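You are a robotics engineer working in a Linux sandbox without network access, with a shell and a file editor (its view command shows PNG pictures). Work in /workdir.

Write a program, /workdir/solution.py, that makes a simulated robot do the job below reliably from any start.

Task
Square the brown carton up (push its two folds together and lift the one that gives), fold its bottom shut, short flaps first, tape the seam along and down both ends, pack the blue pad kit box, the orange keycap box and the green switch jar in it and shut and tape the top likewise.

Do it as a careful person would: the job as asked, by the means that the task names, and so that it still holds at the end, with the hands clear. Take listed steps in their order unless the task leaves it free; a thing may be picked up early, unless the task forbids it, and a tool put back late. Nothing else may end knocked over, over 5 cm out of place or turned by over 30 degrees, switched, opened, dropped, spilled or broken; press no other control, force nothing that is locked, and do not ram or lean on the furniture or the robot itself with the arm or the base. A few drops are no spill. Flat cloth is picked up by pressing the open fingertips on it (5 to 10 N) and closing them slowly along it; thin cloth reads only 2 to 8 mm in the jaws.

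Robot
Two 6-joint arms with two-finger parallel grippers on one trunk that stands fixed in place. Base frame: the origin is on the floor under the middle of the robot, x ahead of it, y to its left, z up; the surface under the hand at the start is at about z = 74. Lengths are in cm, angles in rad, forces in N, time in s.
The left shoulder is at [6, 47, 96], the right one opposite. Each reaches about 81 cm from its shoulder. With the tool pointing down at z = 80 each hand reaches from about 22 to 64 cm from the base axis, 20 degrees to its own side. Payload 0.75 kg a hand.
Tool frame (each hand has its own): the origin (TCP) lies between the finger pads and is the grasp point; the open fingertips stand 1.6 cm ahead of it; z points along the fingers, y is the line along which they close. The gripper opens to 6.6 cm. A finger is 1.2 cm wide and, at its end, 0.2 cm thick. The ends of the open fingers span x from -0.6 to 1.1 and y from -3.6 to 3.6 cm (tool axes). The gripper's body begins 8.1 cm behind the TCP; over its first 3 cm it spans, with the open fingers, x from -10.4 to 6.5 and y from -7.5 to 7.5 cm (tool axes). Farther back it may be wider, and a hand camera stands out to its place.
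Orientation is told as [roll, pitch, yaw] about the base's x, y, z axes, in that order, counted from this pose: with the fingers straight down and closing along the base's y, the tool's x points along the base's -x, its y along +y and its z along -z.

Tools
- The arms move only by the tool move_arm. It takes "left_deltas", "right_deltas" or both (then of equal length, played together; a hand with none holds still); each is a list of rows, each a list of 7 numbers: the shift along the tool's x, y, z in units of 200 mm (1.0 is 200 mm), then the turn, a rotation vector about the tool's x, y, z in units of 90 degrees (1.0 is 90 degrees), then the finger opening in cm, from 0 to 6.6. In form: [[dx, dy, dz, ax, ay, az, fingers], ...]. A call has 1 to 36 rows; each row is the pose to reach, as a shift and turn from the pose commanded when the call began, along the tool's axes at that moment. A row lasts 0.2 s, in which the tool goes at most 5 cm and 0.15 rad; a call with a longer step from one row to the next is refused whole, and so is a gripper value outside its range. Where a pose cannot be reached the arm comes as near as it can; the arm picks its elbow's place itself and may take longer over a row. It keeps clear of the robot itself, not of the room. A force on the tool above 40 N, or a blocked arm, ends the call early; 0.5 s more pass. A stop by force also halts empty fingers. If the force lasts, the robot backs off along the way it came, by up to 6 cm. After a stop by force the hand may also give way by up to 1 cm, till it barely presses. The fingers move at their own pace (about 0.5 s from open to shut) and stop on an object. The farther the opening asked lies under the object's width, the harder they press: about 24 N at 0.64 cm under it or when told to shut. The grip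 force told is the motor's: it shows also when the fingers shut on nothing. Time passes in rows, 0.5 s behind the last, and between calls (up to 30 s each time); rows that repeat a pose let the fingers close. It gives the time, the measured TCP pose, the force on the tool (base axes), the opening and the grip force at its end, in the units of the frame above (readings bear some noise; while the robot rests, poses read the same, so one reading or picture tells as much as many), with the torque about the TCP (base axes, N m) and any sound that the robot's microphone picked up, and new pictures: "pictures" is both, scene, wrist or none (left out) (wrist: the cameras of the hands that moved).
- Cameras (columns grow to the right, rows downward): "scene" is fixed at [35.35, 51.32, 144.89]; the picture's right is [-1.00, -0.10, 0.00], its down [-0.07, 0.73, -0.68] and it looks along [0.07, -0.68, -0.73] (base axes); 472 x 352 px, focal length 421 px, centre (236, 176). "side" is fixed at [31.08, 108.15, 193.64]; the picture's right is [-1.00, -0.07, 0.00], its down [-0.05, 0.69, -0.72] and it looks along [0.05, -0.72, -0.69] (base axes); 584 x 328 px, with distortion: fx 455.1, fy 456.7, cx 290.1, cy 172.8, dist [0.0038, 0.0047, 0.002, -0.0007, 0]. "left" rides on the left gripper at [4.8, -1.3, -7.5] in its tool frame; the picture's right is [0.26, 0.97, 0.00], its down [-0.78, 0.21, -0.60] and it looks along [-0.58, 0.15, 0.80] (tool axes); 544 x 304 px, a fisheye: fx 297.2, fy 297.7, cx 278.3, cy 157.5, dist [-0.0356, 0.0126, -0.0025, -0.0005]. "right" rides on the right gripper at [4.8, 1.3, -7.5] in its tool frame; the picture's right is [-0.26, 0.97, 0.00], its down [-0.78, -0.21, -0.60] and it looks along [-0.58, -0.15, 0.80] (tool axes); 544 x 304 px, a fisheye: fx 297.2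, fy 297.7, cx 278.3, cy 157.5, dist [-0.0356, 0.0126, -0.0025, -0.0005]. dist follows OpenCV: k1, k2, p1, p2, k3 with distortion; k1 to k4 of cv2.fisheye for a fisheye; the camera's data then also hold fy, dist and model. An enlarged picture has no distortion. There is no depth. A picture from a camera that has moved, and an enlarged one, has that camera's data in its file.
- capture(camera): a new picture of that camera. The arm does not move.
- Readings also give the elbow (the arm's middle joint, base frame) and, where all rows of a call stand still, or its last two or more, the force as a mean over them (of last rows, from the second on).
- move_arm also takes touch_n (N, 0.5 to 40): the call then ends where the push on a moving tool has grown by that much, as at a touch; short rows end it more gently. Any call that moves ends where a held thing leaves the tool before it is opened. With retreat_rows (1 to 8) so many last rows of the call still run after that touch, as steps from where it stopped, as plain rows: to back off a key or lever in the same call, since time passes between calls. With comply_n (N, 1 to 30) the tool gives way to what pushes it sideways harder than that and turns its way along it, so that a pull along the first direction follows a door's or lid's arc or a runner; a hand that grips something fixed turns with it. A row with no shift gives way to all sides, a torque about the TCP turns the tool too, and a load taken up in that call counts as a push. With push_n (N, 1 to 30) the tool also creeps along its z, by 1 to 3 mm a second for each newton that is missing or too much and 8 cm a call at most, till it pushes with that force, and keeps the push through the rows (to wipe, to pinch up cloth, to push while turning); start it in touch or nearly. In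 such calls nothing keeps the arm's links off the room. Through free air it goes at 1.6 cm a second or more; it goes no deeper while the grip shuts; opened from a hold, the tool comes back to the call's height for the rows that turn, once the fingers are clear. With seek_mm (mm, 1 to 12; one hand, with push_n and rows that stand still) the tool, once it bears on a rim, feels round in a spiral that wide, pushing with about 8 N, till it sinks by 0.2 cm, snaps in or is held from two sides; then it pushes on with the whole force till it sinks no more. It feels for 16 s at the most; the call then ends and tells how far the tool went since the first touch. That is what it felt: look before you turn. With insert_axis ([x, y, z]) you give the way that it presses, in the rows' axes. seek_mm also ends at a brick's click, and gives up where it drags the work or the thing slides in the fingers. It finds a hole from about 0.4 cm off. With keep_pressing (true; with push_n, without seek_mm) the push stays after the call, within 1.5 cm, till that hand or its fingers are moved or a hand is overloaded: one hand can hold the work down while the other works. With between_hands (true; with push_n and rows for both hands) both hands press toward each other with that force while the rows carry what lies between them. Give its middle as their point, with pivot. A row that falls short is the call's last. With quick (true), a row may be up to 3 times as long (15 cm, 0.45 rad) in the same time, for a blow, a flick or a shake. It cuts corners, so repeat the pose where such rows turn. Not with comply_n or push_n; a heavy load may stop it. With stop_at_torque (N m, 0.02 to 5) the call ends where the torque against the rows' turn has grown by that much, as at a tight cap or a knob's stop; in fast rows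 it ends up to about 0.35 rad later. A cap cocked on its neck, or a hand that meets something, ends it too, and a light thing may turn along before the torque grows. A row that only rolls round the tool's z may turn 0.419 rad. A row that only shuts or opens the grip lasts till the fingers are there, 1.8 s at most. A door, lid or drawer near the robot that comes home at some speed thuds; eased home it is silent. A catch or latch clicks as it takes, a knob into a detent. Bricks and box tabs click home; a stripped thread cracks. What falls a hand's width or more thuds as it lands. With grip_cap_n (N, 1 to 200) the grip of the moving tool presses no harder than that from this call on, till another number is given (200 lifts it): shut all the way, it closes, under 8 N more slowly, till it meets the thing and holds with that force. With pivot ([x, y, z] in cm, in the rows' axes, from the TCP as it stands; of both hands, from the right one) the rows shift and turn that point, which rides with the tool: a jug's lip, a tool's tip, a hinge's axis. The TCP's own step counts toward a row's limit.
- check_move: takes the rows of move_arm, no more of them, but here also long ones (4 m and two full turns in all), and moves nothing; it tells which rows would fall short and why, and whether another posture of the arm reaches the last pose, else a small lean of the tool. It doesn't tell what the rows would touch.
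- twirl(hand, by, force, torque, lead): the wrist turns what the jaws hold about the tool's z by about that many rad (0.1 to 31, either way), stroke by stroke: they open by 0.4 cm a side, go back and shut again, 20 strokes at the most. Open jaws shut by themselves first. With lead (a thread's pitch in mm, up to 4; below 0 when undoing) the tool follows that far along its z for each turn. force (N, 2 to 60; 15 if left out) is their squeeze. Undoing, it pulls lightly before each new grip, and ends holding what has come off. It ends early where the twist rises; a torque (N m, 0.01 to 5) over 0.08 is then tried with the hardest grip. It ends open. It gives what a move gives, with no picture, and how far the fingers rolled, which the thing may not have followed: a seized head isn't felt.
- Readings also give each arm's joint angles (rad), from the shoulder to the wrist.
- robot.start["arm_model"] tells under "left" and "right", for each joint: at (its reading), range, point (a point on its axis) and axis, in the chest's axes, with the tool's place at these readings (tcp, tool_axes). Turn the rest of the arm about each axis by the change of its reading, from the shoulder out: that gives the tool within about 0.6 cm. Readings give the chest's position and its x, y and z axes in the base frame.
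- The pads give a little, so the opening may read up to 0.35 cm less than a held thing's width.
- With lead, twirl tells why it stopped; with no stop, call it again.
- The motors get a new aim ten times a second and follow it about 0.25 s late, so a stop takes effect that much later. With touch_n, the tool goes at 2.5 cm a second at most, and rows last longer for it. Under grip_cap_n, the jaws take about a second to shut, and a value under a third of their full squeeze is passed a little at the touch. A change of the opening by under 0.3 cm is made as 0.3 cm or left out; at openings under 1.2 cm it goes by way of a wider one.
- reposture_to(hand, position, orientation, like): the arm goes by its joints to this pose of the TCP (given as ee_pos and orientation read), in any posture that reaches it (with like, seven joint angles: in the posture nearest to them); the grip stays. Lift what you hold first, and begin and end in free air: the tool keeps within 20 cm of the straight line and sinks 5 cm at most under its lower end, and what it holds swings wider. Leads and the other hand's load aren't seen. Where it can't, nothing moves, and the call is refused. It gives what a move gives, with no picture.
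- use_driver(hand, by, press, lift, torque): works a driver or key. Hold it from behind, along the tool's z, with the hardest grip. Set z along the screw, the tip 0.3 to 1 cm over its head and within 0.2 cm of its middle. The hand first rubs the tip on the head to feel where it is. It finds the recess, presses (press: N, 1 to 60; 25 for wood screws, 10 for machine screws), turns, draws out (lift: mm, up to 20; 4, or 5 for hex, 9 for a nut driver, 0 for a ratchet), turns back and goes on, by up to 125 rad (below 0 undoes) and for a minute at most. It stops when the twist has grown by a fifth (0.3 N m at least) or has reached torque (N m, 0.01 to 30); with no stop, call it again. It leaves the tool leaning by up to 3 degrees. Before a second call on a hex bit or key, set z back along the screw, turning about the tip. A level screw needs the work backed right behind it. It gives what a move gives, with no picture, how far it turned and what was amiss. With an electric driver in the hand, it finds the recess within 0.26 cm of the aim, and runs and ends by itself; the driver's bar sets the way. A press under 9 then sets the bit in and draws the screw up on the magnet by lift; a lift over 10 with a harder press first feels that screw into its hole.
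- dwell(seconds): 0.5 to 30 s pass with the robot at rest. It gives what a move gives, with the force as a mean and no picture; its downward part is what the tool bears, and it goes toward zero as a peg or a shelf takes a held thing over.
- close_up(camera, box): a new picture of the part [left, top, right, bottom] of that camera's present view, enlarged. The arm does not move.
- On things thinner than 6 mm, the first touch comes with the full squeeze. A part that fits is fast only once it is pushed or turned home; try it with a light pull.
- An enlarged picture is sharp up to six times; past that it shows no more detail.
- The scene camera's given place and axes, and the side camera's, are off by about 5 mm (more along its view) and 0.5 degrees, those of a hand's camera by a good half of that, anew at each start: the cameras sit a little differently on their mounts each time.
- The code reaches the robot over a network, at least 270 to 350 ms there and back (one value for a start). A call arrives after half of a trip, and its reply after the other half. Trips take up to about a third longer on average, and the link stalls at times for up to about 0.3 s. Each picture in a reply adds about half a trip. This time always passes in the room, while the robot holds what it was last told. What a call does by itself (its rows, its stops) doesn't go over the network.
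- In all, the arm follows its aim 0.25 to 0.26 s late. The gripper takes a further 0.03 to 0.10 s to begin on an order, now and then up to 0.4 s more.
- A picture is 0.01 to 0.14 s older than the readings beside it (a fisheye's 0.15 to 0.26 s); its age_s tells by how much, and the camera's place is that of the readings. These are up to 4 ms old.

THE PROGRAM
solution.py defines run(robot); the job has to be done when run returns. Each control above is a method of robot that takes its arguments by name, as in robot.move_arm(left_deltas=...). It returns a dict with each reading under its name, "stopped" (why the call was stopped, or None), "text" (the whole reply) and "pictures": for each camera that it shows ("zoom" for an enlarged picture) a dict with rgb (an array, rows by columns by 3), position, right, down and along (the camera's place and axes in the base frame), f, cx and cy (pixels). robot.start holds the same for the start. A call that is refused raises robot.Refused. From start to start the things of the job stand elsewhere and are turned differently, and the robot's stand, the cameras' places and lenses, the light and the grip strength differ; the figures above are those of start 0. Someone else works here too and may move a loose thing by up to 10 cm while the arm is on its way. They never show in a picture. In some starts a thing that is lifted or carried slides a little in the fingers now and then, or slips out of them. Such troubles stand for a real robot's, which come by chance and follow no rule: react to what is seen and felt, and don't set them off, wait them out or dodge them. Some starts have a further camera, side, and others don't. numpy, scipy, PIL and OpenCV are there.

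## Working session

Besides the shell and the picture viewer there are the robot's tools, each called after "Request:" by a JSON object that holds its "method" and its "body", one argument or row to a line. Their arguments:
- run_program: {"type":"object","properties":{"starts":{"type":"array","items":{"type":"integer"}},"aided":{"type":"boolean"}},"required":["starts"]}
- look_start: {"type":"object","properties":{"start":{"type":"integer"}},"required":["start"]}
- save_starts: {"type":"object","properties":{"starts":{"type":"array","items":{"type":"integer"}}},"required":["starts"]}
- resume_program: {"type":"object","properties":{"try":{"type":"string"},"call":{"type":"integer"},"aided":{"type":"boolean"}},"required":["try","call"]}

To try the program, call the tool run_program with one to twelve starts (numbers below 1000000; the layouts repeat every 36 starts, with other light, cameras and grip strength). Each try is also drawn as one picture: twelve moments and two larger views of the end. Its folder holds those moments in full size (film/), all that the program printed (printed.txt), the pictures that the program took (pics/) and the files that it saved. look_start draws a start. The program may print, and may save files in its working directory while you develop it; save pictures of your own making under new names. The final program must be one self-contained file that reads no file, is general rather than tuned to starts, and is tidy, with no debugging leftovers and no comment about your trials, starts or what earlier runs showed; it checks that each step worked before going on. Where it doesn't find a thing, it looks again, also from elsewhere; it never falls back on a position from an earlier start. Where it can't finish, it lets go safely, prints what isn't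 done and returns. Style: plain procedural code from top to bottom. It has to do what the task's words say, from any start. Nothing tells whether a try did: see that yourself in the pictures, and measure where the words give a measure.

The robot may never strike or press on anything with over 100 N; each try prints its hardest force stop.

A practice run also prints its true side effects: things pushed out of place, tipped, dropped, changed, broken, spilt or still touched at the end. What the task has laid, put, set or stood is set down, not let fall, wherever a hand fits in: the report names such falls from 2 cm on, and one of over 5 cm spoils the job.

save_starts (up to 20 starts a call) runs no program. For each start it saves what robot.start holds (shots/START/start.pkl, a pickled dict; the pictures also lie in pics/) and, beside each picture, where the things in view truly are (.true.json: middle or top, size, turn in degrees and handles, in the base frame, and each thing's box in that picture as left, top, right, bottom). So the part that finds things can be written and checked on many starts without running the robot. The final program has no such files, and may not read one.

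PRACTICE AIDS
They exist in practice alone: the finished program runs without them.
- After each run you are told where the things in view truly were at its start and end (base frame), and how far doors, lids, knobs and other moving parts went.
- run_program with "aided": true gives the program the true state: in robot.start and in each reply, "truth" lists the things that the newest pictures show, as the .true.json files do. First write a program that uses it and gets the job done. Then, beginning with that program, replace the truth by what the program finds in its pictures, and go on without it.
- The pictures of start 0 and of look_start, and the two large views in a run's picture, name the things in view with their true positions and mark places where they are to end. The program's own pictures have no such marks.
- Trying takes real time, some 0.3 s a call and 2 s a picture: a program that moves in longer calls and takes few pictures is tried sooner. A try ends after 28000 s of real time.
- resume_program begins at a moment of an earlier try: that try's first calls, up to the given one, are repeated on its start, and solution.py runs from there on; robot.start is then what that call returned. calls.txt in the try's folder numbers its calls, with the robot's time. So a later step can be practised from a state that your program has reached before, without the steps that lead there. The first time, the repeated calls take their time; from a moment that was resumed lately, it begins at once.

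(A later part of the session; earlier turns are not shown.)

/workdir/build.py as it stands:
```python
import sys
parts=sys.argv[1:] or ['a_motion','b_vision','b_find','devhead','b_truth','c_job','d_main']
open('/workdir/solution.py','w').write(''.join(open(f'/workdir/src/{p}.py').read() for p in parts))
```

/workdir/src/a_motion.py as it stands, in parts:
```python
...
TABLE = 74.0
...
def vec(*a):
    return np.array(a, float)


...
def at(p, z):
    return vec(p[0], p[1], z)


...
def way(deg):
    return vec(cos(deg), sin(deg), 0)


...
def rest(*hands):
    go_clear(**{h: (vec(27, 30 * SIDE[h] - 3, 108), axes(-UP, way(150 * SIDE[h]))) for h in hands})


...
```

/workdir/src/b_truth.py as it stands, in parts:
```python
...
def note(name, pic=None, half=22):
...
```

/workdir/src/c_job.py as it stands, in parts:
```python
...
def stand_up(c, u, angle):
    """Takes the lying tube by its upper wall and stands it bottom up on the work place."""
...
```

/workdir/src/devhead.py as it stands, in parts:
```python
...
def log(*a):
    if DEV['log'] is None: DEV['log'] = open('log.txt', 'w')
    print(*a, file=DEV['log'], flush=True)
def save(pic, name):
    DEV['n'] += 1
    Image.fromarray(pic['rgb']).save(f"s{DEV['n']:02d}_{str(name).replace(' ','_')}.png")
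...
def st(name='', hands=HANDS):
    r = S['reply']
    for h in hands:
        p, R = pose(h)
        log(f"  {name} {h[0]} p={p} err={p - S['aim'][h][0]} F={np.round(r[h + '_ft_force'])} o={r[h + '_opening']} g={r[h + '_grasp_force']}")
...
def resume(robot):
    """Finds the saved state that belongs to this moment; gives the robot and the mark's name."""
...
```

```bash
cd /workdir; cat src/b_find.py
```

```text
# ---------------------------------------------------------------- finding things

BROWN = ['brown'] * 12


def calibrated(view):
    return corrected(view, view['error'])


def edginess(view, parts, colours):
    """How much of the parts' contours lies on edges of the picture."""
    off, sure = match_edges(view, contours(view, parts), colours, 4)
    return 10 * grain(view, parts) * np.sum(sure * np.exp(-(off / 2.5) ** 2) - 0.12)


def agreement(views, parts, colours):
    """How well the parts explain the pictures: by the area of their colour that they cover and by their edges."""
    return sum(np.sum(((2 * v[colours[0]] - 1) * v['clear'])[cover(v, parts) > 0]) * grain(v, parts) ** 2 + edginess(v, parts, colours) for v in views)


def best_fit(views, model, colours, fits):
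    return max(fits, key=lambda found: agreement(list(map(corrected, views, found[2])), model(found[0]), colours))


def best_place(views, parts, colour, reach):
    """How well the parts cover patches of this colour in all views, at their best shift over the table by up to reach cm; and that shift."""
    z, n, scores = np.vstack(parts)[:, 2].mean(), int(2 * reach), 0
    for view in views:
        shadows = [2 * on_plane(view, project(view, part), z)[:, :2].clip(-99, 149) for part in parts]
        low = np.floor(np.vstack(shadows).min(0)) - 4
        size = (np.vstack(shadows).max(0) - low + 5).astype(int)
        inside = np.zeros(size[::-1], np.float32)
        for shadow in shadows:
            cv2.fillConvexPoly(inside, cv2.convexHull(np.round(shadow - low).astype(np.int32)), 1)
        cells = np.stack(np.meshgrid(*((low[k] + np.arange(-n, size[k] + n)) / 2 for k in (0, 1)), z), -1)[:, :, 0]
        shows = sample((2 * view[colour] - 1) * view['clear'], project(view, cells))
        scores += cv2.matchTemplate(shows, 1.7 * inside - 0.7 * cv2.dilate(inside, np.ones((7, 7))), cv2.TM_CCORR)
    return scores.max(), (vec(*np.unravel_index(scores.argmax(), scores.shape)[::-1]) - n) / 2


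def locate(views, model, colours, guesses, spread, search, tries=1):
    """Fits the model from the most promising guesses; gives the best fit."""
    placed = [(*best_place(list(map(calibrated, views)), model(x), colours[0], search), x) for x in guesses]
    starts = [np.r_[x[:2] + shift, x[2:]] for _, shift, x in sorted(placed, key=lambda p: -p[0])[:tries]]
    return best_fit(views, model, colours, [fit(views, model, colours, x, spread, min(search, 5)) for x in starts])


def learn(views, errors):
    """Keeps what a good fit has shown of the errors of the hands' cameras."""
    for view, error in zip(views, errors):
        name = view['name']
        if name in HANDS:
            known = S['doubt'][name][0] < 2
            S['error'][name] = (S['error'][name] + (0.3 if known else 1) * (error - S['error'][name])) * vec(1, 1, 1, 0, 0, 0)
            S['doubt'][name] = vec(1.3, 1.3, 1.3, 0.4, 0.4, 0.4)


def see_tube(views, c, yaws, search):
    fits = [locate(views, lying, BROWN, [np.r_[c[:2], yaw, angle] for yaw in yaws], vec(8, 8, 12, 25), search) for angle in (2, 15, 30, 45, 65, 90, 110)]
    return best_fit(views, lying, BROWN, fits)


def flap_angle(views, x, k):
    """The angle at which flap k best explains the pictures: by its free edge, by its outline, and by being bright where it faces up."""
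    angles = np.arange(-60, 140 if k < 6 else 96, 3.0)
    others = [part for i, part in enumerate(standing(x)) if i != k and not (k > 5 and i in (4, 5) and x[i] > 60)]
    flaps = np.array([standing(np.r_[x[:k], angle, x[k + 1:]])[k] for angle in angles])[:, :, None, None]
    hinge, side, length, thick = flaps[:, 0], *(flaps[:, i] - flaps[:, 0] for i in (4, 2, 1))
    grid = hinge + thick / 2 + np.linspace(0.06, 0.94, 12)[:, None, None] * side + vec(0.15, 0.35, 0.55, 0.75, 0.9, 1)[:, None] * length
    score = np.zeros(len(angles))
    for view in views:
        pixels, rays = project(view, grid), grid - view['place']
        seen = (sample(view['clear'], pixels) > 0.9) & ~hidden(view, grid, others)
        facing = np.sum(thick * rays, -1) / np.linalg.norm(rays, axis=-1) / BOARD
        brown, lit = sample(view['brown'], pixels), ramp(sample(view['light'], pixels), -0.75, -0.45)
        shade = abs(lit - ramp(-np.sign(facing) * thick[..., 2] / BOARD, 0.1, 0.45))
        face = np.where(sample(cover(view, others), pixels), 0.4 * (brown - 1), 2 * brown - 1) - 0.6 * shade * brown
        across = (pixels[:, -1, -1] - pixels[:, 0, -1])[:, None, None, ::-1] * (1, -1)
        line = np.log(sample(view['rgb'], pixels[:, :, -1:] + across / np.linalg.norm(across, axis=-1, keepdims=True) * np.arange(-3, 4)[:, None]) + 8)
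        step = np.linalg.norm(line[:, :, 2:] - line[:, :, :-2], axis=-1) * vec(0.6, 0.9, 1, 0.9, 0.6)
        score += np.sum((face * seen * abs(facing))[..., :-1], (1, 2)) * 0.4 + np.sum((ramp(step.max(-1), 0.04, 0.3) - 0.35) * seen[..., -1], 1)
    return angles[score.argmax()]


def see_standing(views, c, f, flaps, below, search):
    """The standing carton with the angles of its upper flaps; the short ones only while the long ones leave them in sight."""
    guesses = [np.r_[c[:2], heading(f) + yaw, 90 + shear, flaps, below] for yaw in range(-21, 22, 7) for shear in (0, -9)]
    loose = min(flaps) < 90
    x, share, errors = locate(views, standing, BROWN, guesses, np.r_[5, 5, 10, 5, [4 * loose] * 4, 0], search)
    for _ in range(3 * loose):
        before = x.copy()
        for k in (6, 7, 4, 5):
            if k > 5 or max(x[6:8]) < 25:
                x[k] = flap_angle(list(map(corrected, views, errors)), x, k)
        changed = abs(x - before).max() > 8
        x, share, errors = fit(views, standing, BROWN, x, vec(5, 5, 10, 5, 2, 2, 2, 2, 0), 0, errors, 2 * (changed or share < 0.6))
        if not changed:
            break
    return x, share, errors


def shows_inside(views, c, f, name):
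    """Whether a thing's colour shows in the open carton, more vividly than shaded card does."""
    l = np.cross(UP, f)
    floor, mouth = (block(at(c, TABLE + z) - LENGTH / 2 * f - WIDTH / 2 * l, LENGTH * f, WIDTH * l, height * UP) for z, height in ((1, 6), (WALL, 0.5)))
    areas = [np.sum((v[name.split()[0]] > 0.6) * (abs(cv2.blur(v['a'], (3, 3)) - 0.08) > 0.34) * cover(v, [floor]) * cover(v, [mouth]) * v['clear'])
             * grain(v, [floor]) ** 2 for v in views]
    log('     inside', name[:4], np.array(areas))  #dev
    return max(areas) > 3


def onto_carton(view, carton):
    """A close view of the shut carton, corrected by the carton's edges."""
    view = view | dict(doubt=vec(4, 4, 4, 1, 1, 1))
    starts = [view['error'] + vec(x, y, 0, 0, 0, 0) for x in (-5, 0, 5) for y in (-8, -4, 0, 4, 8)]
    fits = [fit([view], lambda x: carton, BROWN, np.zeros(1), np.zeros(1), 0, start) for start in starts]
    return corrected(view, best_fit([view], lambda x: carton, BROWN, fits)[2][0])


def tape_marks(views, x):
    """How clearly tape shows, in the best view, at stations down the far end, along the seam and down the near end."""
    parts, f, l = standing(x), way(x[2]), way(x[2] + 90)
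    top, end, wall = at(x, np.vstack(parts)[:, 2].max()), (LENGTH / 2 + BOARD + 0.1) * f, way(x[2] + x[3])
    down = np.arange(1.3, 4.4, 1)[:, None] * UP
    across = vec(-4.6, -4, -3.4, -1.6, -1.2, -0.8, 0.8, 1.2, 1.6, 3.4, 4, 4.6)[:, None]
    marks = []
    for stations, side in ((top + end - down, wall), (top + np.linspace(10.2, -10.2, 25)[:, None] * f, l), (top - end - down, wall)):
        grid, best = stations[:, None] + across * side, np.zeros(len(stations))
        for view in views:
            pixels = project(view, grid)
            seen = np.all((sample(view['seen'], pixels) > 0.9) & ~hidden(view, grid, parts), 1)
            tints = sample(cv2.blur(np.dstack([view[k] for k in ('light', 'a', 'b')]), (5, 5)), pixels).reshape(-1, 4, 3, 3).mean(2)
            for level in np.moveaxis(tints @ vec((1, 2, 0), (0, 1, 1)).T, -1, 0):
                best = np.maximum(best, seen * np.minimum(level[:, 1] - level[:, 0], level[:, 2] - level[:, 3]))
        marks.append(best)
    return marks


def patches(view, colour, z, smallest, largest):
    """The places, at this height, of the patches of a colour whose area lies between these bounds."""
    view = calibrated(view)
    outlines = [on_plane(view, blob[:, 0].astype(float), z)[:, :2].astype(np.float32) for blob in blobs(view[colour] * view['seen'])]
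    spots = [vec(*cv2.minAreaRect(c)[0]) for c in outlines if smallest < cv2.contourArea(c) < largest]
    return [p for p in spots if 15 < p[0] < 75 and abs(p[1]) < 75]


def filled(views, parts, colour):
    """How much of the parts is in sight, in square cm, and the share of it that has their colour."""
    weights = [cover(v, parts) * v['clear'] * grain(v, parts) ** 2 for v in views]
    area = sum(w.sum() for w in weights)
    return area, sum((w * v[colour]).sum() for w, v in zip(weights, views)) / (area + 1e-6)


def item_model(size):
    length, width, height = size
    if length == width:
        return lambda x: [drum(at(x, TABLE + height - LID / 2), LID * UP, width / 2)]
    return lambda x: [block(at(x, TABLE) - (length * way(x[2]) + width * way(x[2] + 90)) / 2, length * way(x[2]), width * way(x[2] + 90), height * UP)]


def see_item(view, name, spots, yaws, sizes, search):
    """The best fit of a thing near one of these spots: its place, direction and size as it lies; None if there is no good one."""
    colour, fits = name.split()[0], []
    for size in sizes:
        model, boxy = item_model(size), size[0] > size[1]
        for p in spots:
            guesses = [np.r_[p[:2], yaw] for yaw in (yaws if boxy else [0])]
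            x, share, errors = locate([view], model, [colour], guesses, vec(20, 20, 20 * boxy), search)
            seen = [corrected(view, errors[0])]
            area, full = filled(seen, model(x), colour)
            log('     item', name[:4], size, x, round(share, 2), round(area), round(full, 2), round(agreement(seen, model(x), [colour]))) if DEV.get('v') else None  #dev
            if share > 0.5 and full > 0.55 and area > 0.3 * size[0] * size[1]:
                fits.append((share * area * full, at(x, TABLE), way(x[2]), size))
    return max(fits, key=lambda f: f[0])[1:] if fits else None


def spot_item(view, name):
    length, width, height = ITEMS[name]
    spots = [p for p in patches(view, name.split()[0], TABLE + height * 0.8, 0.3 * length * width, 3 * length * width) if p[1] > -25]
    sizes = [(length, width, height)] + [(length, height, width)] * (length > width)
    return see_item(view, name, spots, range(0, 180, 15), sizes, 2)


def lying_gun(x, side=0):
    """The tape gun as it lies on its plate (side 0), on edge (90, -90), or with the plate on top (180), which hides most of the roll."""
    r = turn(UP, x[2]) @ turn(way(90), {90: -6, -90: -20}.get(side, 0)) @ turn(way(0), side)
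    parts = held_gun(r @ GUN_ROLLER, r)
    for k in (2, 4) if side == 180 else ():
        parts[k] += np.maximum(2.5 - parts[k] @ r[:, 1:2], 0) * r[:, 1]
    shift = at(x, TABLE - np.vstack(parts)[:, 2].min())
    return [part + shift for part in parts]


def see_gun(view, guesses, search, side=0, close=False):
    """The best fit of the gun that lies on this side, from close by of its handle alone: its merit, place, direction and side; None if it is poor."""
    def model(x):
        return [lying_gun(x, side)[k] for k in ([5] if close else [5, 2, 4])]

    x, share, errors = locate([view], model, ['red'] if close else ['gun'] * 3, guesses, vec(20, 20, 20), search, 2)
    if side == 180 and not close:
        x, share, errors = locate([view], lambda x: model(x)[:1], ['red'], [x + (0, 0, yaw) for yaw in (-10, 0, 10)], vec(20, 20, 20), 4)
    view, parts = corrected(view, errors[0]), lying_gun(x, side)
    (area, full), roll = filled([view], parts[5:], 'red'), np.prod(filled([view], parts[2:3], 'gun'))
    shown = cover(view, model(x) + parts[1:2] * (side != 180)) > cover(view, parts[3:4]) * (side == 180)
    merit = np.sum((2 * view['gun'] - 1) * view['clear'] * shown) * grain(view, parts) ** 2 + edginess(view, parts, ['any'] * 5 + ['red'])
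    log('     gun', side, x, round(share, 2), round(area), round(full, 2), round(roll), round(merit)) if DEV.get('v') else None  #dev
    return (merit, at(x, TABLE), way(x[2]), side) if share > 0.4 and full > 0.58 and area > 12 and (close or roll > 7) else None


def red_patches(view):
    return [at(p, TABLE) for p in patches(view, 'red', TABLE + 4, 9, 130) if p[1] < 0]


def spot_gun(view):
    """The gun's place, its direction and the side that it lies on."""
    guesses, fits = [np.r_[p[:2], yaw] for p in red_patches(view) for yaw in range(-180, 180, 10)], []
    for side in (0, 180, 90, -90):
        if guesses and all(found[0] < 195 for found in fits):
            fits += filter(None, [see_gun(view, guesses, 9, side)])
    return max(fits, key=lambda found: found[0])[1:] if fits else None


def bare_table(views):
    """A map, two cells to the cm, of where some view shows nothing but the table's top for a cm around."""
    cells = np.stack(np.meshgrid(np.arange(200) / 2, np.arange(300) / 2 - 75, TABLE, indexing='ij'), -1)[:, :, 0]
    bare = np.zeros((200, 300), np.uint8)
    for view in map(calibrated, views):
        rough = cv2.morphologyEx(view['light'], cv2.MORPH_GRADIENT, np.ones((3, 3)))
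        plain = view['seen'] * (np.hypot(view['a'], view['b']) < 0.11) * (view['light'] > -0.65) * (rough < 0.12)
        bare |= cv2.erode((sample(cv2.erode(plain.astype(np.float32), np.ones((2, 2))), project(view, cells)) > 0.9).astype(np.uint8), np.ones((3, 3)))
    return cv2.morphologyEx(bare, cv2.MORPH_OPEN, np.ones((3, 3)))


def table_edge(bare):
    return np.percentile(np.argmax(np.r_[bare[24:80, 50:230], np.ones((1, 180))], 0), 15) / 2 + 11.3


def held_gun(roller, r):
    """The roller, the run of tape up to the roll, the roll and the side plate."""
    def slab(corners, z0, z1):
        return roller + np.array([vec(x, y, z) - GUN_ROLLER for x, y in corners for z in (z0, z1)]) @ r.T

    return [drum(roller, 4.9 * r[:, 2], 1.1), slab([(13.1, -5.5), (13.2, -5.5), (8.3, 3.5), (8.4, 3.5)], -2.4, 2.4),
            drum(roller + r @ (GUN_ROLL - GUN_ROLLER), 4.8 * r[:, 2], 5.45),
            slab([(-3.8, -3.1), (-3.8, 2.5), (6.7, 2.5), (14.4, -4.7), (14, -5.6)], -2.85, -2.55),
            drum(roller + r @ (GUN_ROLL - GUN_ROLLER), 4.95 * r[:, 2], 3.9), slab([(x, y) for x in (-15.3, -2.6) for y in (-2.75, -0.7)], -1.65, 1.65)]


def onto_seam(view, c, f, top):
    """The view from just above the shut carton, corrected by the carton's edges and by its seam, bare or taped."""
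    l, middle = np.cross(UP, f), at(c, top)
    box = [block(middle - LENGTH / 2 * f - 7.85 * l, LENGTH * f, 15.7 * l, -WALL * UP)]
    view = corrected(view, fit([view | dict(doubt=vec(2.5, 2.5, 2.5, 0.3, 0.3, 0.2))], lambda x: box, BROWN, np.zeros(1), np.zeros(1))[2][0])
    near, far, a = np.meshgrid(np.arange(-2.5, 2.5, 0.05), np.arange(-2.5, 2.5, 0.1), np.arange(-10, 10, 0.4))
    line = middle + a[..., None] * f + (near + (far - near) * (a + 10) / 20)[..., None] * l
    groove = ramp(cv2.morphologyEx(view['light'], cv2.MORPH_BLACKHAT, np.ones((13, 13))), 0.04, 0.6) * view['seen']
    score = sample(groove, project(view, line)) - 0.004 * (near ** 2 + far ** 2)
    for side in (-l, l):
        inner, outer = (project(view, line + k * side) for k in (2.25, 2.55))
        score += 0.5 * ramp(sample(view['b'], inner) - sample(view['b'], outer), 0.04, 0.3) * sample(view['clear'], inner) * sample(view['clear'], outer)
    best = np.unravel_index(score.sum(2).argmax(), score.shape[:2])
    m = turn(UP, -np.degrees((far[best][0] - near[best][0]) / 20))
    return view | dict(place=middle + m @ (view['place'] - middle - (near[best][0] + far[best][0]) / 2 * l), axes=m @ view['axes'],
                       error=np.zeros(6), doubt=np.zeros(6), clear=view['seen'])


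def swung(roller, r, f, x):
    """The held gun's roller and axes after a shift and after turns about the grip, sideways and along the seam."""
    l, grip = np.cross(UP, f), roller + r @ (GUN_GRIP - GUN_ROLLER)
    m = turn(f, x[3]) @ turn(l, x[4])
    return grip + m @ (roller - grip) + x[0] * f + x[1] * l + x[2] * UP, m @ r


def edge_maps(view):
    """For each of eight directions, how sharply the picture changes along it."""
    gx, gy = (cv2.Sobel(np.log(view['rgb'] + 30), cv2.CV_32F, k, 1 - k) for k in (1, 0))
    return np.array([ramp(np.linalg.norm(gx * cos(a) + gy * sin(a), axis=2), 0.15, 1) - 0.2 for a in np.arange(8) * 22.5]) * view['clear']


def slide(maps, layers, pixels, reach):
    """The sum of these layers of the maps at these pixels, for every second shift by up to reach pixels."""
    down, right = np.mgrid[-reach:reach + 1:2, -reach:reach + 1:2][..., None] + pixels.T[::-1, None, None].astype(int)
    return maps[layers, down.clip(0, maps.shape[1] - 1), right.clip(0, maps.shape[2] - 1)].sum(2)


def onto_side(view, carton):
    """The view of the carton's left side, corrected by the carton's edges; and the share of them that was found."""
    view = view | dict(doubt=vec(4, 4, 4, 1.3, 0.7, 0.7), clear=view['seen'])
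    edges, wall, flap = ['any'] * 12, carton[2], carton[6]
    hinge = flap[1] + np.linspace(0.1, 0.9, 20)[:, None] * (flap[5] - flap[1])

    def merit(found):
        v = corrected(view, found[2][0])
        above, below = (project(v, hinge + 0.9 * unit(side)) for side in (flap[3] - flap[1], wall[1] - wall[3]))
        shade = ramp(sample(v['light'], above) - sample(v['light'], below), 0, 0.3) * sample(v['brown'], above) * sample(v['seen'], below)
        return (1 + found[1]) * edginess(v, carton, edges) + 60 * shade.mean()

    def settled(start):
        return fit([view], lambda x: carton, edges, np.zeros(1), np.zeros(1), 0, start, 1.6)

    best = max((settled(view['error'] + vec(x, y, 0, 0, 0, 0)) for x in (-4, 0, 4) for y in range(-8, 9, 2)), key=merit)
    _, share, errors = max([best] + [settled(best[2][0] + np.r_[0, 0, 0, 1.5 * way(a)]) for a in range(0, 360, 60)], key=merit)
    return corrected(view, errors[0]) | dict(error=np.zeros(6), doubt=np.zeros(6)), share


def see_from_side(view, roller, r, f):
    """Where the held gun is, by a view of its side; it may have swung in the fingers."""
    def model(x):
        return held_gun(*swung(roller, r, f, x))

    colours, edges, red, starts = ['any'] * 4 + ['red'] * 2, edge_maps(view), (view['red'] - 0.3) * view['clear'], []
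    for x in [vec(0, 0, 0, swing, lean) for swing in range(-16, 17, 4) for lean in np.arange(-10, 10.1, 2.5)]:
        parts = model(x)
        points, spots = contours(view, parts), 4 * np.argwhere(cover(view, parts[4:], 0.25) > cover(view, parts[3:4], 0.25))[:, ::-1] + 1
        scores = slide(edges, np.round(heading(points['normal'].T) / 22.5).astype(int) % 8, points['pixels'], 40) + 0.3 * slide(red[None], 0, spots, 40)
        shift = 2 * vec(*np.unravel_index(scores.argmax(), scores.shape)[::-1]) - 40
        x[:3] = np.array([f, np.cross(UP, f), UP]) @ view['axes'][:, :2] @ shift * grain(view, parts)
        starts.append((scores.max(), x))
    fits = [fit([view], model, colours, x, vec(0.7, 1.2, 0.7, 4, 3), 0, None, 0.8) for _, x in sorted(starts, key=lambda start: -start[0])[:4]]
    x, share, _ = max(fits, key=lambda found: edginess(view, model(found[0]), colours))
    return swung(roller, r, f, x), share


def see_from_front(view, roller, r, f, swings):
    """Where the held gun is, by a view along the seam; it may have swung sideways in the fingers by these angles."""
    def model(x):
        return held_gun(*swung(roller, r, f, x))[:4]

    colours = ['tape'] * 4
    x = max((vec(0, 0, h, swing, 0) for swing in swings for h in (-0.5, 0, 0.5)), key=lambda x: agreement([view], model(x), colours))
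    x, share, _ = fit([view], model, colours, x, vec(0.4, 1, 0.6, 3, 1.5), 0, None, 0.9)
    return swung(roller, r, f, x), share
```

```bash
cd /workdir; cat src/b_truth.py | cut -c1-220; grep -n -A25 "== tube call 291" runs/086_start183/log.txt | cut -c1-200
```

```text
# ---------------------------------------------------------------- truth logging (dev)
EDGES = [23,28,18,18,28,18,28,18,18,23,23,19,23,23,28,23,23,23,28,33,19,18,23,18,18,28,18,23,23,18,28,18,18,18,23,23]
def soft(f):
    def g(*a, **k):
        try: return f(*a, **k)
        except Exception as e:
            if S.get('aided'): log('  truth?', f.__name__, repr(e)[:60])
    return g


def things(cams=('side', 'scene')):
    T = {}
    for cam in cams if S.get('aided') else ():
        if cam == 'side' and not S.get('side', 1): continue
        T.update({t['name']: t for t in S['robot'].capture(camera=cam).get('truth') or []})
    S.setdefault('T', {}).update(T)
    return T


def box_truth(T):
    g = lambda n: T.get('brown carton ' + n)
    us = [s * vec(*g(n)['axis']) for n, s in (('front bottom flap', -1), ('front top flap', 1), ('back bottom flap', 1), ('back top flap', -1)) if g(n)]
    ws = [-vec(*g(n)['axis']) for n in ('left wall', 'back wall', 'right wall') if g(n)]
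    u = unit(np.sum(us, 0)); w = unit(ws[0]); n = np.cross(u, w); th = shear(T)
    side = 15 * cos(th) * u + 15 * sin(th) * n
    if 'brown carton' in T: c = vec(*T['brown carton']['centre']) + 0.175 * n + side / 2
    elif g('back wall'): c = vec(*g('back wall')['centre']) - 0.175 * n - side / 2
    elif g('left wall'): c = vec(*g('left wall')['centre']) + 11.175 * u
    else: c = vec(*g('right wall')['centre']) - 11.175 * u
    return c, u, n, w


def shear(T):
    for k, f in (('left wall', 0), ('right wall', 0), ('back wall', 180)):
        if 'brown carton ' + k in T: return abs(f - T['brown carton ' + k]['now'])


def flap_truth(T, f):
    c, u, n, w = box_truth(T); end = 'bottom' if w[2] < 0 else 'top'; s = np.sign(u @ f); t = np.sign(n @ np.cross(UP, f))
    names = ['left', 'right'][::int(s)] + ['back', 'front'][::int(t)]
    return np.array([(T.get(k) or S['T'].get(k) or {'now': 0})['now'] for k in (f'brown carton {x} {end} flap' for x in names)], float)


@soft
def flap_note(step, place):
    """Where the outer fingertips are on the real carton: inward of the hinge, along the hinge, above it."""
    if not S.get('aided'): return log('  ', [round(v[0]) for v in step.values()], *[pose(h)[0] - S['aim'][h][0] for h in step], [opening(h) for h in step])
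    c0, f0, top, long = place
    T = things(); c, u, n, w = box_truth(T); f = way(heading(f0) + wrap(heading(u) - heading(f0), 180)); l = np.cross(UP, f)
    end = 'bottom' if w[2] < 0 else 'top'
    s = f"   {[round(v[0]) for v in step.values()]} dc=({(c - c0) @ f0:.1f},{(c - c0) @ np.cross(UP, f0):.1f}) daz={heading(f) - heading(f0):.0f} sh={shear(T):.0f}" + (f' tip={np.degrees(np.arccos(abs(w[2]))):.0f}' if ab
    for h in step:
        inward = -SIDE[h] * l if long else SIDE[h] * f
        k = min((k for k in T if k.endswith(end + ' flap') and (k.split()[2] in ('front', 'back')) == long), key=lambda k: (vec(*T[k]['centre']) - c) @ inward, default=None)
        p, r = pose(h); e = p - S['aim'][h][0]
        q = p + r @ vec(0.4, -np.sign(r[:, 1] @ inward) * opening(h) / 2, 1.6) - (at(c, top - BOARD * (1 if long else 2)) - (WIDTH if long else LENGTH) / 2 * inward)
        x, z = q @ inward, q[2]
        s += f" | {h[0]} {T[k]['now'] if k else 999:.0f} tip r={np.hypot(x, z):.1f} a={np.degrees(np.arctan2(x, z)):.0f} s={q @ np.cross(UP, inward):.1f} e=({e @ inward:.1f},{e @ np.cross(UP, inward):.1f},{e[2]:.1f}) o={
    log(s)


def note(name, pic=None, half=22):
    T = things(); s = f"{name}: t={S['reply']['clock']:.0f} "
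    try:
        c, u, n, w = box_truth(T); s += f"c={c} az={heading(u):.0f} w={w} "
    except Exception: c = vec(36, -5, 85)
    for k, t in sorted(T.items()):
        if 'now' in t and ('flap' in k and abs(t['now']) > 2 or 'left wall' in k):
            x = k.split()[2:]; s += f"{x[0][:2]}{x[1][0].upper()}={t['now']:.0f} "
    if T: log(s)
    if pic: zoom(name, c + 3 * UP if pic is True else pic, half, 'side')


def look(*cams):
    import sys
    R = [S['robot'].capture(camera=cam) for cam in cams]; pics = {cam: r['pictures'][cam] for cam, r in zip(cams, R)}
    T = DEV['T'] = {t['name']: t for r in R for t in r.get('truth') or []} | things()
    fr = sys._getframe(1); name = fr.f_code.co_name
    if name == 'look_at': name = fr.f_back.f_code.co_name
    os.makedirs('data', exist_ok=True); DEV['d'] = DEV.get('d', 0) + 1
    pickle.dump(dict(name=name, pics=pics, truth=T, pose={h: pose(h) for h in HANDS}, aim=dict(S['aim']), gun=S.get('gun'), edge=S.get('edge'), call=S['robot'].n,
                     opening={h: opening(h) for h in HANDS}, mount=S['mount'], S={k: S.get(k) for k in ('white', 'error', 'doubt', 'items', 'home', 'flaps')},
                     args={k: v for k, v in (fr.f_back if name.startswith('find_') and fr.f_code.co_name == 'look_at' else fr).f_locals.items() if isinstance(v, (np.ndarray, float, int, str, tuple)) and np.size(k) and le
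                open(f"data/{DEV['d']:02d}_{name}.pkl", 'wb'))
    return [make_view(name, S['reply'] | {'pictures': pics}) for name in cams]


@soft
def told_tube(x, share):
    log(f"  #{DEV['d']} tube {x} share {share:.2f}")
    T = DEV['T']; c, u, n, w = box_truth(T); th = shear(T)
    log('       err', x - np.r_[(c - 7.5 * cos(th) * u)[:2], heading(u), th], 'w', w)


@soft
def told_standing(x, share):
    log(f"  #{DEV['d']} standing {x[:8]} share {share:.2f}")
    T = DEV['T']; c, u, n, w = box_truth(T); S['T'].update(T); f = way(x[2] + wrap(heading(u) - x[2], 180))
    log('       err', x[:8] - np.r_[c[:2], heading(f), shear(T) if w[2] > 0 else 180 - shear(T), flap_truth(T, f)], 'w', w)


@soft
def told_item(name, seen):
    t = DEV['T'].get(name)
    log(f"  #{DEV['d']} {name[:5]}", seen and (seen[0][:2], round(heading(seen[1])), seen[2][1]), *(['err', (seen[0] - t['centre'])[:2], round(wrap(heading(seen[1]) - t['yaw'], 180)) * (name[0] != 'g')] if t and seen els


@soft
def told_gun(seen):
    t = (things(('right', 'side')) or DEV['T']).get('red tape gun')
    log(f"  #{DEV['d']} gun", seen and (seen[0][:2], round(heading(seen[1])), seen[2]), *(['err', (seen[0] - t['centre'])[:2], round(wrap(heading(seen[1]) - t['yaw'])), 'tilt', t['tilt']] if t and seen else [t and t['cen


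@soft
def told_packed(c, f):
    l = np.cross(UP, f)
    log('   left', [k[:4] for k in S['items']], {k[:4]: (np.array([f, l, UP]) @ (vec(*t['centre']) - c), round(wrap(t['yaw'] - heading(l), 180))) for k, t in DEV['T'].items() if k in ITEMS})


def gun_truth(top):
    T = things(); g = T['red tape gun']; c, u, n, w = box_truth(T); f = way(-14 + wrap(heading(u) + 14, 180)); l = np.cross(UP, f)
    F = np.column_stack([f, l, UP]); gc = F.T @ (vec(*g['centre']) - at(c, top)); d = F.T @ (vec(*g['handles'][0]) - vec(*g['centre']))
    le = np.degrees(np.arctan2(-d[0], d[2])) - 10.6; side = np.degrees(np.arcsin(d[1] / 9.35))
    R = turn((1, 0, 0), -side) @ turn((0, 1, 0), -le) @ np.array([[0, 1, 0], [0, 0, -1], [-1, 0, 0.]])
    return np.r_[gc + R @ GUN_ROLLER, side, le]


@soft
def told_held(name, q, m, share, c, f, top):
    F = np.array([f, np.cross(UP, f), UP]); est = np.r_[F @ (q - at(c, top)), np.degrees(np.arcsin(m[2, 2])), np.degrees(np.arcsin(m[:, 0] @ f))]
    log(f"  #{DEV['d']} {name} {est} share {share:.2f}", *(['err', est - gun_truth(top)] if S.get('aided') else []))


@soft
def gun_note(name, c, f, top):
    e = np.array([f, np.cross(UP, f), UP]) @ (pose('right')[0] - S['aim']['right'][0])
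    log(f"  {name} e={e} F={np.round(S['reply']['right_ft_force'])}", *(['roller', gun_truth(top), 'box', box_off(c, f)] if S.get('aided') else []))


def box_off(c, f):
    p, u, n, w = box_truth(S['T']); return np.r_[(p - c) @ f, (p - c) @ np.cross(UP, f), wrap(heading(u) - heading(f), 180)]


@soft
def told_in(c, f):
    DEV['T'] = things(('left', 'side', 'scene')); note('  now'); told_packed(c, f)


@soft
def gun_state(name):
    g = things(('right', 'side', 'scene')).get('red tape gun'); p, r = pose('right')
    if g: log(name, 'o', opening('right'), 'g', S['reply']['right_grasp_force'], 'p', p, 'centre', vec(*g['centre']), 'in tool', r.T @ (vec(*g['centre']) - p), 'z', g['foot_top_z'], g.get('tilt'), g['yaw'])
62:== tube call 291 t=451
63-  pinch r p=[34.6 -9.7 90.7] err=[0.1 0.5 1.2] F=[-2. -1. 12.] o=0.25 g=33.4
64-== standing call 301 t=490
65-  #19 standing [ 33.6 -14.5  -7.1  78.2   1.9  -0.5  93.   93. ] share 0.09
66-  truth? told_standing ValueError('slice step cannot be zero')
67-  #20 standing [ 33.3 -19.2 -28.9  84.9  -1.3   0.6  84.   86.9] share 0.11
68-  truth? told_standing ValueError('slice step cannot be zero')
69-  #21 standing [ 31.5 -21.4 -11.   90.7  -2.6  -2.4  92.9  92.9] share 0.07
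70-  truth? told_standing ValueError('slice step cannot be zero')
71-  #22 tube [ 34.7  -8.5 -73.2  18.9] share 0.35
72-       err [ -7.9   7.   88.2 -29.9] w [ 0.3 -0.9 -0. ]
73-  #23 tube [ 37.3  -5.5 -74.4   6.4] share 0.36
74-       err [ -5.3  10.   87.  -42.4] w [ 0.3 -0.9 -0. ]
75-  #24 tube [ 36.4  -8.1 -73.9  14.6] share 0.29
76-       err [ -6.2   7.4  87.5 -34.2] w [ 0.3 -0.9 -0. ]
77-END ['the lying carton is not found, and the steps after that are not done']
```

```bash
cd /workdir; grep -h -B3 "pinch r" runs/086_*/log.txt | grep -v "^--" | grep -v "== " | cut -c1-150; sed -n 40,62p runs/086_start183/log.txt | cut -c1-180
cat > src/t_x.py <<'EOF'


def run(robot):
    robot, name = resume(robot)
    global move
    plain = move
    def stepwise(left=None, right=None, **k):
        if isinstance(right, list) and len(right) > 5:
            for i, p in enumerate(right):
                s = plain(right=p, **k)
                st(f'pt{i}', ['right']); note(f'  pt{i}', True, 22)
                if s: return s
            return None
        return plain(left, right, **k)
    try:
        c, u, angle = vec(38.6, -10.8, 74), way(-89), 92
        for l in open(glob.glob('/workdir/runs/086_start183')[0] + '/log.txt'):
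            if ' tube [' in l and int(l.split()[0][1:]) < 19: x = np.array(l.split('[')[1].split(']')[0].split(), float)
        c, u, angle = at(x, TABLE), way(x[2]), x[3]; log(x)
        rest('left')
        move = stepwise
        stand_up(c, u, angle)
        note('end', True, 22)
    except Exception as trouble:
        import traceback; log('FAILED', trouble if isinstance(trouble, Failed) else traceback.format_exc()[-900:])
EOF
python3 build.py a_motion b_vision b_find devhead b_truth c_job t_x
```

```text
  #16 tube [ 38.4  -4.1 -94.7  91.8] share 0.73
       err [ 0.2 -0.1 -0.1 -0.4] w [ 1.  -0.1 -0. ]
  pinch r p=[34.2 -3.1 89.7] err=[-0.1  0.2  0.2] F=[-2. -5.  5.] o=0.26 g=32.8
  #16 tube [ 39.3  -9.6 -89.6  91.2] share 0.81
       err [-0.  -0.3  0.4 -0.3] w [ 1. -0. -0.]
  pinch r p=[35.4 -8.8 90.7] err=[0.3 0.5 1.1] F=[-2.  0.  9.] o=0.29 g=19.7
  #16 tube [ 39.9  -9.4 -93.   91.6] share 0.78
       err [-0.2 -0.2  0.4  0.1] w [ 1.  -0.1 -0. ]
  pinch r p=[35.7 -8.2 90.2] err=[-0.1  0.6  0.7] F=[-3. -7.  7.] o=0.28 g=25.9
  #19 tube [ 38.6  -8.9 -91.8  91.6] share 0.86
       err [-0.1 -0.1 -0.  -0.3] w [ 1. -0. -0.]
  pinch r p=[34.6 -8.2 89.8] err=[0.2 0.2 0.3] F=[-2. -3.  7.] o=0.25 g=32.7
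  #18 tube [ 38.6 -10.8 -89.   92.2] share 0.83
       err [ 0.1 -1.3 -0.2  0.6] w [ 1.  0. -0.]
  pinch r p=[34.6 -9.7 90.7] err=[0.1 0.5 1.2] F=[-2. -1. 12.] o=0.25 g=33.4
  #18 tube [ 40.8  -7.2 -94.6  91.3] share 0.90
       err [ 0.1  0.5 -0.1 -0.5] w [ 1.  -0.1 -0. ]
  pinch r p=[36.6 -6.3 89.2] err=[-0.1  0.2 -0.4] F=[-2. -2.  2.] o=0.29 g=21.5
  #23 tube [ 39.2  -8.  -89.3  92.4] share 0.81
       err [0.5 0.  0.1 0.3] w [ 1.  0. -0.]
  pinch r p=[35.1 -7.3 89. ] err=[ 0.   0.1 -0.5] F=[-2. -4.  4.] o=0.26 g=29.2
  #13 tube [ 39.3  -1.9 -90.2  91.2] share 0.86
       err [ 0.  -0.3 -0.2  0.5] w [ 1. -0. -0.]
  pinch r p=[35.  -1.4 89.6] err=[-0.2  0.1  0.1] F=[-2. -7.  3.] o=0.29 g=23.0
  #16 tube [ 38.1  -7.9 -88.5  91.8] share 0.85
       err [ 0.2  0.4  0.4 -0.1] w [ 1.  0. -0.]
  pinch r p=[33.9 -7.2 89.8] err=[-0.   0.3  0.2] F=[-2. -2.  5.] o=0.26 g=32.9
  #21 tube [ 38.2  -9.3 -93.2  91.7] share 0.91
       err [ 0.2 -0.7  0.3 -0.3] w [ 1.  -0.1 -0. ]
  pinch r p=[34.1 -8.4 89.4] err=[-0.   0.2 -0.1] F=[-2. -3.  4.] o=0.26 g=30.2
  #12 tube [ 39.9  -7.  -94.3  91.4] share 0.90
       err [0.3 0.3 0.2 0. ] w [ 1.  -0.1 -0. ]
  pinch r p=[35.8 -6.3 89.7] err=[0.  0.1 0.1] F=[-2. -7.  6.] o=0.29 g=25.1
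  #16 tube [ 39.7  -7.8 -91.1  91.3] share 0.89
       err [ 0.   0.   0.1 -0.1] w [ 1. -0. -0.]
  pinch r p=[35.6 -6.9 90.2] err=[-0.   0.5  0.7] F=[-2. -3.  8.] o=0.24 g=33.2
  dragged r p=[ 34.2 -29.2  76.7] err=[0.9 0.1 0.6] F=[8. 2. 3.] o=0.0 g=26.1
  #16 tube [ 38.4  -8.5 -89.9   1.5] share 0.89
       err [ 0.5 -0.7 -0.4 -0.5] w [ 1.  0. -0.]
== tube call 201 t=308
lift [-0.18, 0.08] 1.3 0
hover [np.float64(0.1), np.float64(0.07)] span 38.96
given 1.26
  35 l p=[36.5  2.7 75.3] err=[0.8 0.4 0.3] F=[ 5. -2.  3.] o=0.0 g=25.0
  35 r p=[ 36.6 -33.4  84.1] err=[ 0.7 -1.2  0.2] F=[-0. -8. -2.] o=1.21 g=0.0
35: t=350 c=[ 38.5 -15.3  78.8] az=-89 w=[ 1.  0. -0.] leW=37 
  #17 tube [ 38.2  -9.8 -89.8  31.2] share 0.87
       err [ 0.2 -0.9  0.2 -0.3] w [ 1. -0. -0.]
== tube call 240 t=372
  90 r p=[ 35.7 -20.4  90.1] err=[ 0.1 -0.5 -0.2] F=[-6. -6.  1.] o=4.46 g=0.5
90: t=404 c=[ 38.2 -10.1  82. ] az=-89 w=[ 1.  0. -0.] leW=92 
press 0.9
  TEXT 267 stopped in row 2 (right hand): the held thing left the tool; the commanded pose is now the measured one
  STOPPED 267 stopped in row 2 (right hand): the held thing left the tool; the commanded pose is now the measured one
  136 r p=[ 35.7 -12.1  85. ] err=[ 0.1 -0.   0.2] F=[-6. -5.  4.] o=4.46 g=0.2
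136: t=425 c=[38.3 -4.6 79.7] az=-88 w=[ 1.  0. -0.] leW=135 
  #18 tube [ 38.6 -10.8 -89.   92.2] share 0.83
       err [ 0.1 -1.3 -0.2  0.6] w [ 1.  0. -0.]
== tube call 291 t=451
```

Request:
{"method": "resume_program", "body": {
  "try": "086_start183",
  "call": 291,
  "aided": true
}}

```text
start 183: the program ran to its end; ended at 555 s after 114 calls; force stops 1, the hardest at 40 N; side effects: none; picture: runs/087_start183/film.png
truly, at the start (base frame, cm): brown carton middle [36.3, -21.1, 74.2], turned -78.0 degrees; blue pad kit box middle [26.2, 10.4, 75.9], turned -55.0 degrees; brown carton inside top [32.0, -22.1, 81.8], turned -78.0 degrees; orange keycap box middle [39.9, 3.9, 75.3], turned 55.0 degrees; green switch jar middle [50.4, 4.8, 76.2], turned -115.0 degrees; brown carton left wall middle [35.6, -17.7, 74.8], turned to 2.0 degrees (shut 90.0, open 0.0); brown carton left bottom flap middle [27.3, -19.5, 74.8], turned to 0.0 degrees (shut 90.0, open 0.0); brown carton left top flap middle [43.9, -15.9, 74.8], turned to 0.0 degrees (shut 90.0, open 0.0); brown carton front bottom flap middle [27.6, -23.0, 74.2], turned to 0.0 degrees (shut 90.0, open 0.0); brown carton front top flap middle [45.0, -19.3, 74.2], turned to 0.0 degrees (shut 90.0, open 0.0); brown carton back wall middle [39.5, -35.8, 75.1], turned to 178.0 degrees (shut 90.0, open 0.0); brown carton back bottom flap middle [30.8, -37.7, 75.1], turned to 0.0 degrees (shut 90.0, open 0.0); brown carton back top flap middle [48.2, -33.9, 75.1], turned to 0.0 degrees (shut 90.0, open 0.0); brown carton right wall middle [40.2, -39.2, 74.4], turned to 2.0 degrees (shut 90.0, open 0.0); brown carton right bottom flap middle [31.9, -41.0, 74.4], turned to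 -0.0 degrees (shut 90.0, open 0.0); green plug middle [38.4, 33.5, 74.5], turned -90.0 degrees
truly, at the end (base frame, cm): brown carton middle [42.4, 1.8, 86.6], turned 165.0 degrees; blue pad kit box middle [32.1, 25.5, 75.9], turned 1.0 degrees; brown carton inside top [40.4, -5.6, 91.1], turned 165.0 degrees; orange keycap box middle [51.2, 19.3, 75.3], turned 135.0 degrees; green switch jar middle [59.0, 26.3, 76.3], turned 35.0 degrees; brown carton back bottom flap middle [35.6, -13.1, 95.4], turned to -14.3 degrees (shut 90.0, open 0.0); brown carton right bottom flap middle [28.4, -2.2, 95.1], turned to -0.0 degrees (shut 90.0, open 0.0); brown carton back wall middle [35.9, -12.1, 86.6], turned to 100.1 degrees (shut 90.0, open 0.0); brown carton front bottom flap middle [42.4, 1.8, 95.5], turned to 0.2 degrees (shut 90.0, open 0.0); brown carton left bottom flap middle [49.9, -8.1, 95.1], turned to 0.4 degrees (shut 90.0, open 0.0); brown carton right wall middle [28.3, -2.2, 86.6], turned to 79.9 degrees (shut 90.0, open 0.0); brown carton left wall middle [49.9, -8.2, 86.6], turned to 79.9 degrees (shut 90.0, open 0.0); brown carton back top flap middle [35.9, -12.2, 77.8], turned to -1.0 degrees (shut 90.0, open 0.0); brown carton right top flap middle [28.4, -2.2, 78.2], turned to 0.5 degrees (shut 90.0, open 0.0); brown carton left top flap middle [49.9, -8.2, 78.2], turned to -0.5 degrees (shut 90.0, open 0.0); brown carton front top flap middle [42.4, 1.7, 77.8], turned to 0.8 degrees (shut 90.0, open 0.0)
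truly, parts that move: brown carton left wall turns from 90 (shut) to 0 (open) degrees: 2 at the start, 2 to 135 on the way, 79.9 at the end; brown carton left bottom flap turns from 90 (shut) to 0 (open) degrees: 0 at the start, 0 to 0.4 on the way, 0.4 at the end; brown carton left top flap turns from 90 (shut) to 0 (open) degrees: 0 at the start, -0.5 to 0.1 on the way, -0.5 at the end; brown carton front bottom flap turns from 90 (shut) to 0 (open) degrees: 0 at the start, 0 to 0.2 on the way, 0.2 at the end; brown carton front top flap turns from 90 (shut) to 0 (open) degrees: 0 at the start, 0 to 7.9 on the way, 0.8 at the end; brown carton back wall turns from 90 (shut) to 0 (open) degrees: 178 at the start, 45 to 178 on the way, 100.1 at the end; brown carton back bottom flap turns from 90 (shut) to 0 (open) degrees: 0 at the start, -33.4 to 4.5 on the way, -14.3 at the end; brown carton back top flap turns from 90 (shut) to 0 (open) degrees: 0 at the start, -10.1 to 0.5 on the way, -1 at the end
```

```bash
cd /workdir; cat runs/087_start183/log.txt | cut -c1-220; ls runs/087_start183; cat > sheet.py <<'EOF'
import sys,glob
from PIL import Image, ImageDraw
d,pat,cols,w=sys.argv[1],sys.argv[2],int(sys.argv[3]),int(sys.argv[4])
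fs=sorted(glob.glob(d+'/'+pat))
if len(sys.argv)>5: fs=eval('fs['+sys.argv[5]+']')
ims=[Image.open(f).convert('RGB') for f in fs]
h=int(w*ims[0].height/ims[0].width); rows=-(-len(ims)//cols)
S=Image.new('RGB',(w*cols,h*rows))
for i,(f,m) in enumerate(zip(fs,ims)):
    m=m.resize((w,h)); ImageDraw.Draw(m).text((3,3),f.split('/')[-1],fill=(255,255,0)); S.paste(m,((i%cols)*w,(i//cols)*h))
S.save('/tmp/sheet.png')
EOF
python3 sheet.py runs/087_start183 's*.png' 4 400
```

```text
resumed 086_start183 == tube call 291 t=451
[ 38.6 -10.8 -89.   92.2]
  pt0 r p=[ 24.4 -29.  108.1] err=[-0.1 -0.2 -0.1] F=[-4. -3. -5.] o=6.57 g=0.0
  pt0: t=459 c=[38.5 -9.3 81.9] az=-89 w=[ 1.  0. -0.] leW=92 
  pt1 r p=[ 26.6 -27.8 107.1] err=[ 0.1 -0.2 -0.1] F=[-3. -4. -4.] o=6.57 g=0.1
  pt1: t=462 c=[38.5 -9.3 81.9] az=-89 w=[ 1.  0. -0.] leW=92 
  pt2 r p=[ 28.4 -26.6 105.8] err=[-0.  -0.3 -0.1] F=[-5. -5. -5.] o=6.57 g=0.0
  pt2: t=465 c=[38.5 -9.3 81.9] az=-89 w=[ 1.  0. -0.] leW=92 
  pt3 r p=[ 30.3 -25.4 104.3] err=[ 0.  -0.3 -0.2] F=[-5. -5. -4.] o=6.57 g=0.1
  pt3: t=468 c=[38.5 -9.3 81.9] az=-89 w=[ 1.  0. -0.] leW=92 
  pt4 r p=[ 32.1 -24.3 102.6] err=[-0.  -0.3 -0.2] F=[-4. -5. -3.] o=6.57 g=0.0
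  pt4: t=471 c=[38.5 -9.3 81.9] az=-89 w=[ 1.  0. -0.] leW=92 
  pt5 r p=[ 33.7 -23.1 100.8] err=[-0.1 -0.2 -0.2] F=[-6. -5. -3.] o=6.57 g=0.1
  pt5: t=474 c=[38.5 -9.3 81.9] az=-89 w=[ 1.  0. -0.] leW=92 
  pt0 r p=[ 22.4 -10.7  95.2] err=[ 0.1 -0.2 -0.4] F=[ 2. -5.  3.] o=6.57 g=0.2
  pt0: t=480 c=[38.5 -9.3 81.9] az=-89 w=[ 1.  0. -0.] leW=92 
  pt1 r p=[ 22.4 -10.7  89.9] err=[ 0.1 -0.2 -0.4] F=[-1.  5. -5.] o=6.57 g=0.1
  pt1: t=483 c=[38.5 -9.3 81.9] az=-89 w=[ 1.  0. -0.] leW=92 
  pt2 r p=[ 24.8 -10.6  89. ] err=[-0.  -0.2 -0.5] F=[-1.  6. -4.] o=6.57 g=0.0
  pt2: t=486 c=[38.5 -9.3 81.9] az=-89 w=[ 1.  0. -0.] leW=92 
  pt3 r p=[ 27.9 -10.6  88.7] err=[ 0.  -0.2 -0.4] F=[-1. -1. -6.] o=6.57 g=0.0
  pt3: t=489 c=[38.5 -9.3 81.9] az=-89 w=[ 1.  0. -0.] leW=92 
  pt4 r p=[ 30.7 -10.2  88.3] err=[-0.1  0.1  0.1] F=[-2. -2.  1.] o=6.6 g=1.3
  pt4: t=493 c=[41.1 -8.8 81.9] az=-88 w=[ 1.  0. -0.] baB=4 leW=92 
  pt5 r p=[ 32.8 -10.4  89.2] err=[-0.  -0.1 -0.3] F=[-1. -6.  4.] o=6.57 g=0.0
  pt5: t=496 c=[41.2 -9.  81.9] az=-87 w=[ 1.  0. -0.] leW=91 
  pt6 r p=[ 34.5 -10.5  89.2] err=[ 0.  -0.2 -0.4] F=[-2. -6.  4.] o=6.57 g=0.0
  pt6: t=499 c=[41.2 -9.  81.9] az=-87 w=[ 1.  0. -0.] leW=91 
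  pinch r p=[34.5 -9.7 90.7] err=[0.1 0.6 1.2] F=[-2. -4. 14.] o=0.25 g=33.2
  pt0 r p=[ 34.5 -10.5  90.9] err=[ 0.1 -0.2 -0.6] F=[ 1.  6. -7.] o=0.25 g=32.9
  pt0: t=504 c=[41.1 -9.  81.9] az=-88 w=[ 1.  0. -0.] baB=-2 leW=90 
  pt1 r p=[ 36.  -10.6  95.7] err=[ 0.  -0.1 -0.7] F=[-1. -1. -6.] o=0.25 g=32.8
  pt1: t=508 c=[39.8 -8.4 85.2] az=-87 w=[ 1.   0.  -0.3] leW=90 
  pt2 r p=[ 38.4 -10.9  98. ] err=[ 0.1 -0.3 -0.6] F=[-2. -1. -4.] o=0.25 g=32.7
  pt2: t=511 c=[39.7 -7.9 87.1] az=-87 w=[ 0.9  0.1 -0.5] baB=-7 frT=3 leW=90 
  pt3 r p=[ 41.3 -10.9  98.5] err=[ 0.4 -0.3  0.3] F=[-5. -8.  3.] o=0.31 g=33.2
  pt3: t=514 c=[40.9 -7.7 87.5] az=-86 w=[ 0.8  0.1 -0.6] baB=-13 frT=7 leW=90 
  pt4 r p=[ 44.  -10.5  98.6] err=[0.7 0.1 2.4] F=[-5. -6. 15.] o=0.34 g=33.2
  pt4: t=518 c=[42.4 -7.3 87.7] az=-86 w=[ 0.7  0.  -0.7] baB=-24 frT=8 leW=88 
  pt5 r p=[ 45.5 -10.1  98.7] err=[0.8 0.5 5.1] F=[-13. -12.  27.] o=0.34 g=32.7
  pt5: t=521 c=[43.1 -7.1 87.8] az=-87 w=[ 0.7  0.  -0.7] baB=-33 frT=8 leW=89 
  STOPPED 372 stopped in row 3 (right hand): the force on the tool passed its limit at 40 N (the readings are from after the
  pt6 r p=[ 45.1 -10.3  98.7] err=[0. 0. 0.] F=[-11.  -9.  -4.] o=0.25 g=32.5
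  pt6: t=524 c=[39.9 -6.2 89.2] az=-95 w=[ 0.4 -0.  -0.9] baB=-16 leW=85 
  pt0 r p=[ 47.2 -10.1  99.5] err=[ 0.1  0.2 -0.1] F=[-14. -11.  -6.] o=0.25 g=32.8
  pt0: t=528 c=[41.9 -6.2 90.2] az=-94 w=[ 0.4 -0.  -0.9] baB=-16 leW=85 
  pt1 r p=[ 45.  -10.5  93.8] err=[0.4 0.1 0.3] F=[2. 1. 5.] o=0.25 g=33.0
  pt1: t=531 c=[37.  -6.9 86.7] az=-91 w=[ 0. -0. -1.] frT=3 leW=85 
  pt2 r p=[ 43.6 -14.4  93.6] err=[0.1 0.6 0. ] F=[9. 9. 4.] o=0.25 g=33.3
  pt2: t=535 c=[38.3 -7.4 86.6] az=-123 w=[-0. -0. -1.] baB=-3 leW=88 
  pt3 r p=[ 40.3 -17.5  93.6] err=[0.2 0.5 0. ] F=[7. 7. 3.] o=0.25 g=32.9
  pt3: t=539 c=[39.5 -8.7 86.6] az=-158 w=[-0. -0. -1.] baB=-4 leW=88 
  pt4 r p=[ 35.7 -18.1  93.6] err=[0.3 0.4 0. ] F=[7. 6. 2.] o=0.25 g=32.6
  pt4: t=542 c=[ 39.8 -10.6  86.7] az=166 w=[-0. -0. -1.] baB=-5 leW=88 
  pt5 r p=[ 33.6 -13.5  93.7] err=[0.2 0.  0.1] F=[-6. -8. -0.] o=0.25 g=32.7
  pt5: t=546 c=[38.8 -6.3 86.7] az=164 w=[-0. -0. -1.] baB=-5 leW=80 
end: t=553 c=[39.2 -5.2 86.6] az=165 w=[-0. -0. -1.] baB=-14 leW=80 
calls.txt
film
film.png
log.txt
pics
printed.txt
s01___pt0.png
s02___pt1.png
s03___pt2.png
s04___pt3.png
s05___pt4.png
s06___pt5.png
s07___pt0.png
s08___pt1.png
s09___pt2.png
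s10___pt3.png
s11___pt4.png
s12___pt5.png
s13___pt6.png
s14___pt0.png
s15___pt1.png
s16___pt2.png
s17___pt3.png
s18___pt4.png
s19___pt5.png
s20___pt6.png
s21___pt0.png
s22___pt1.png
s23___pt2.png
s24___pt3.png
s25___pt4.png
s26___pt5.png
s27_end.png
solution.py
```

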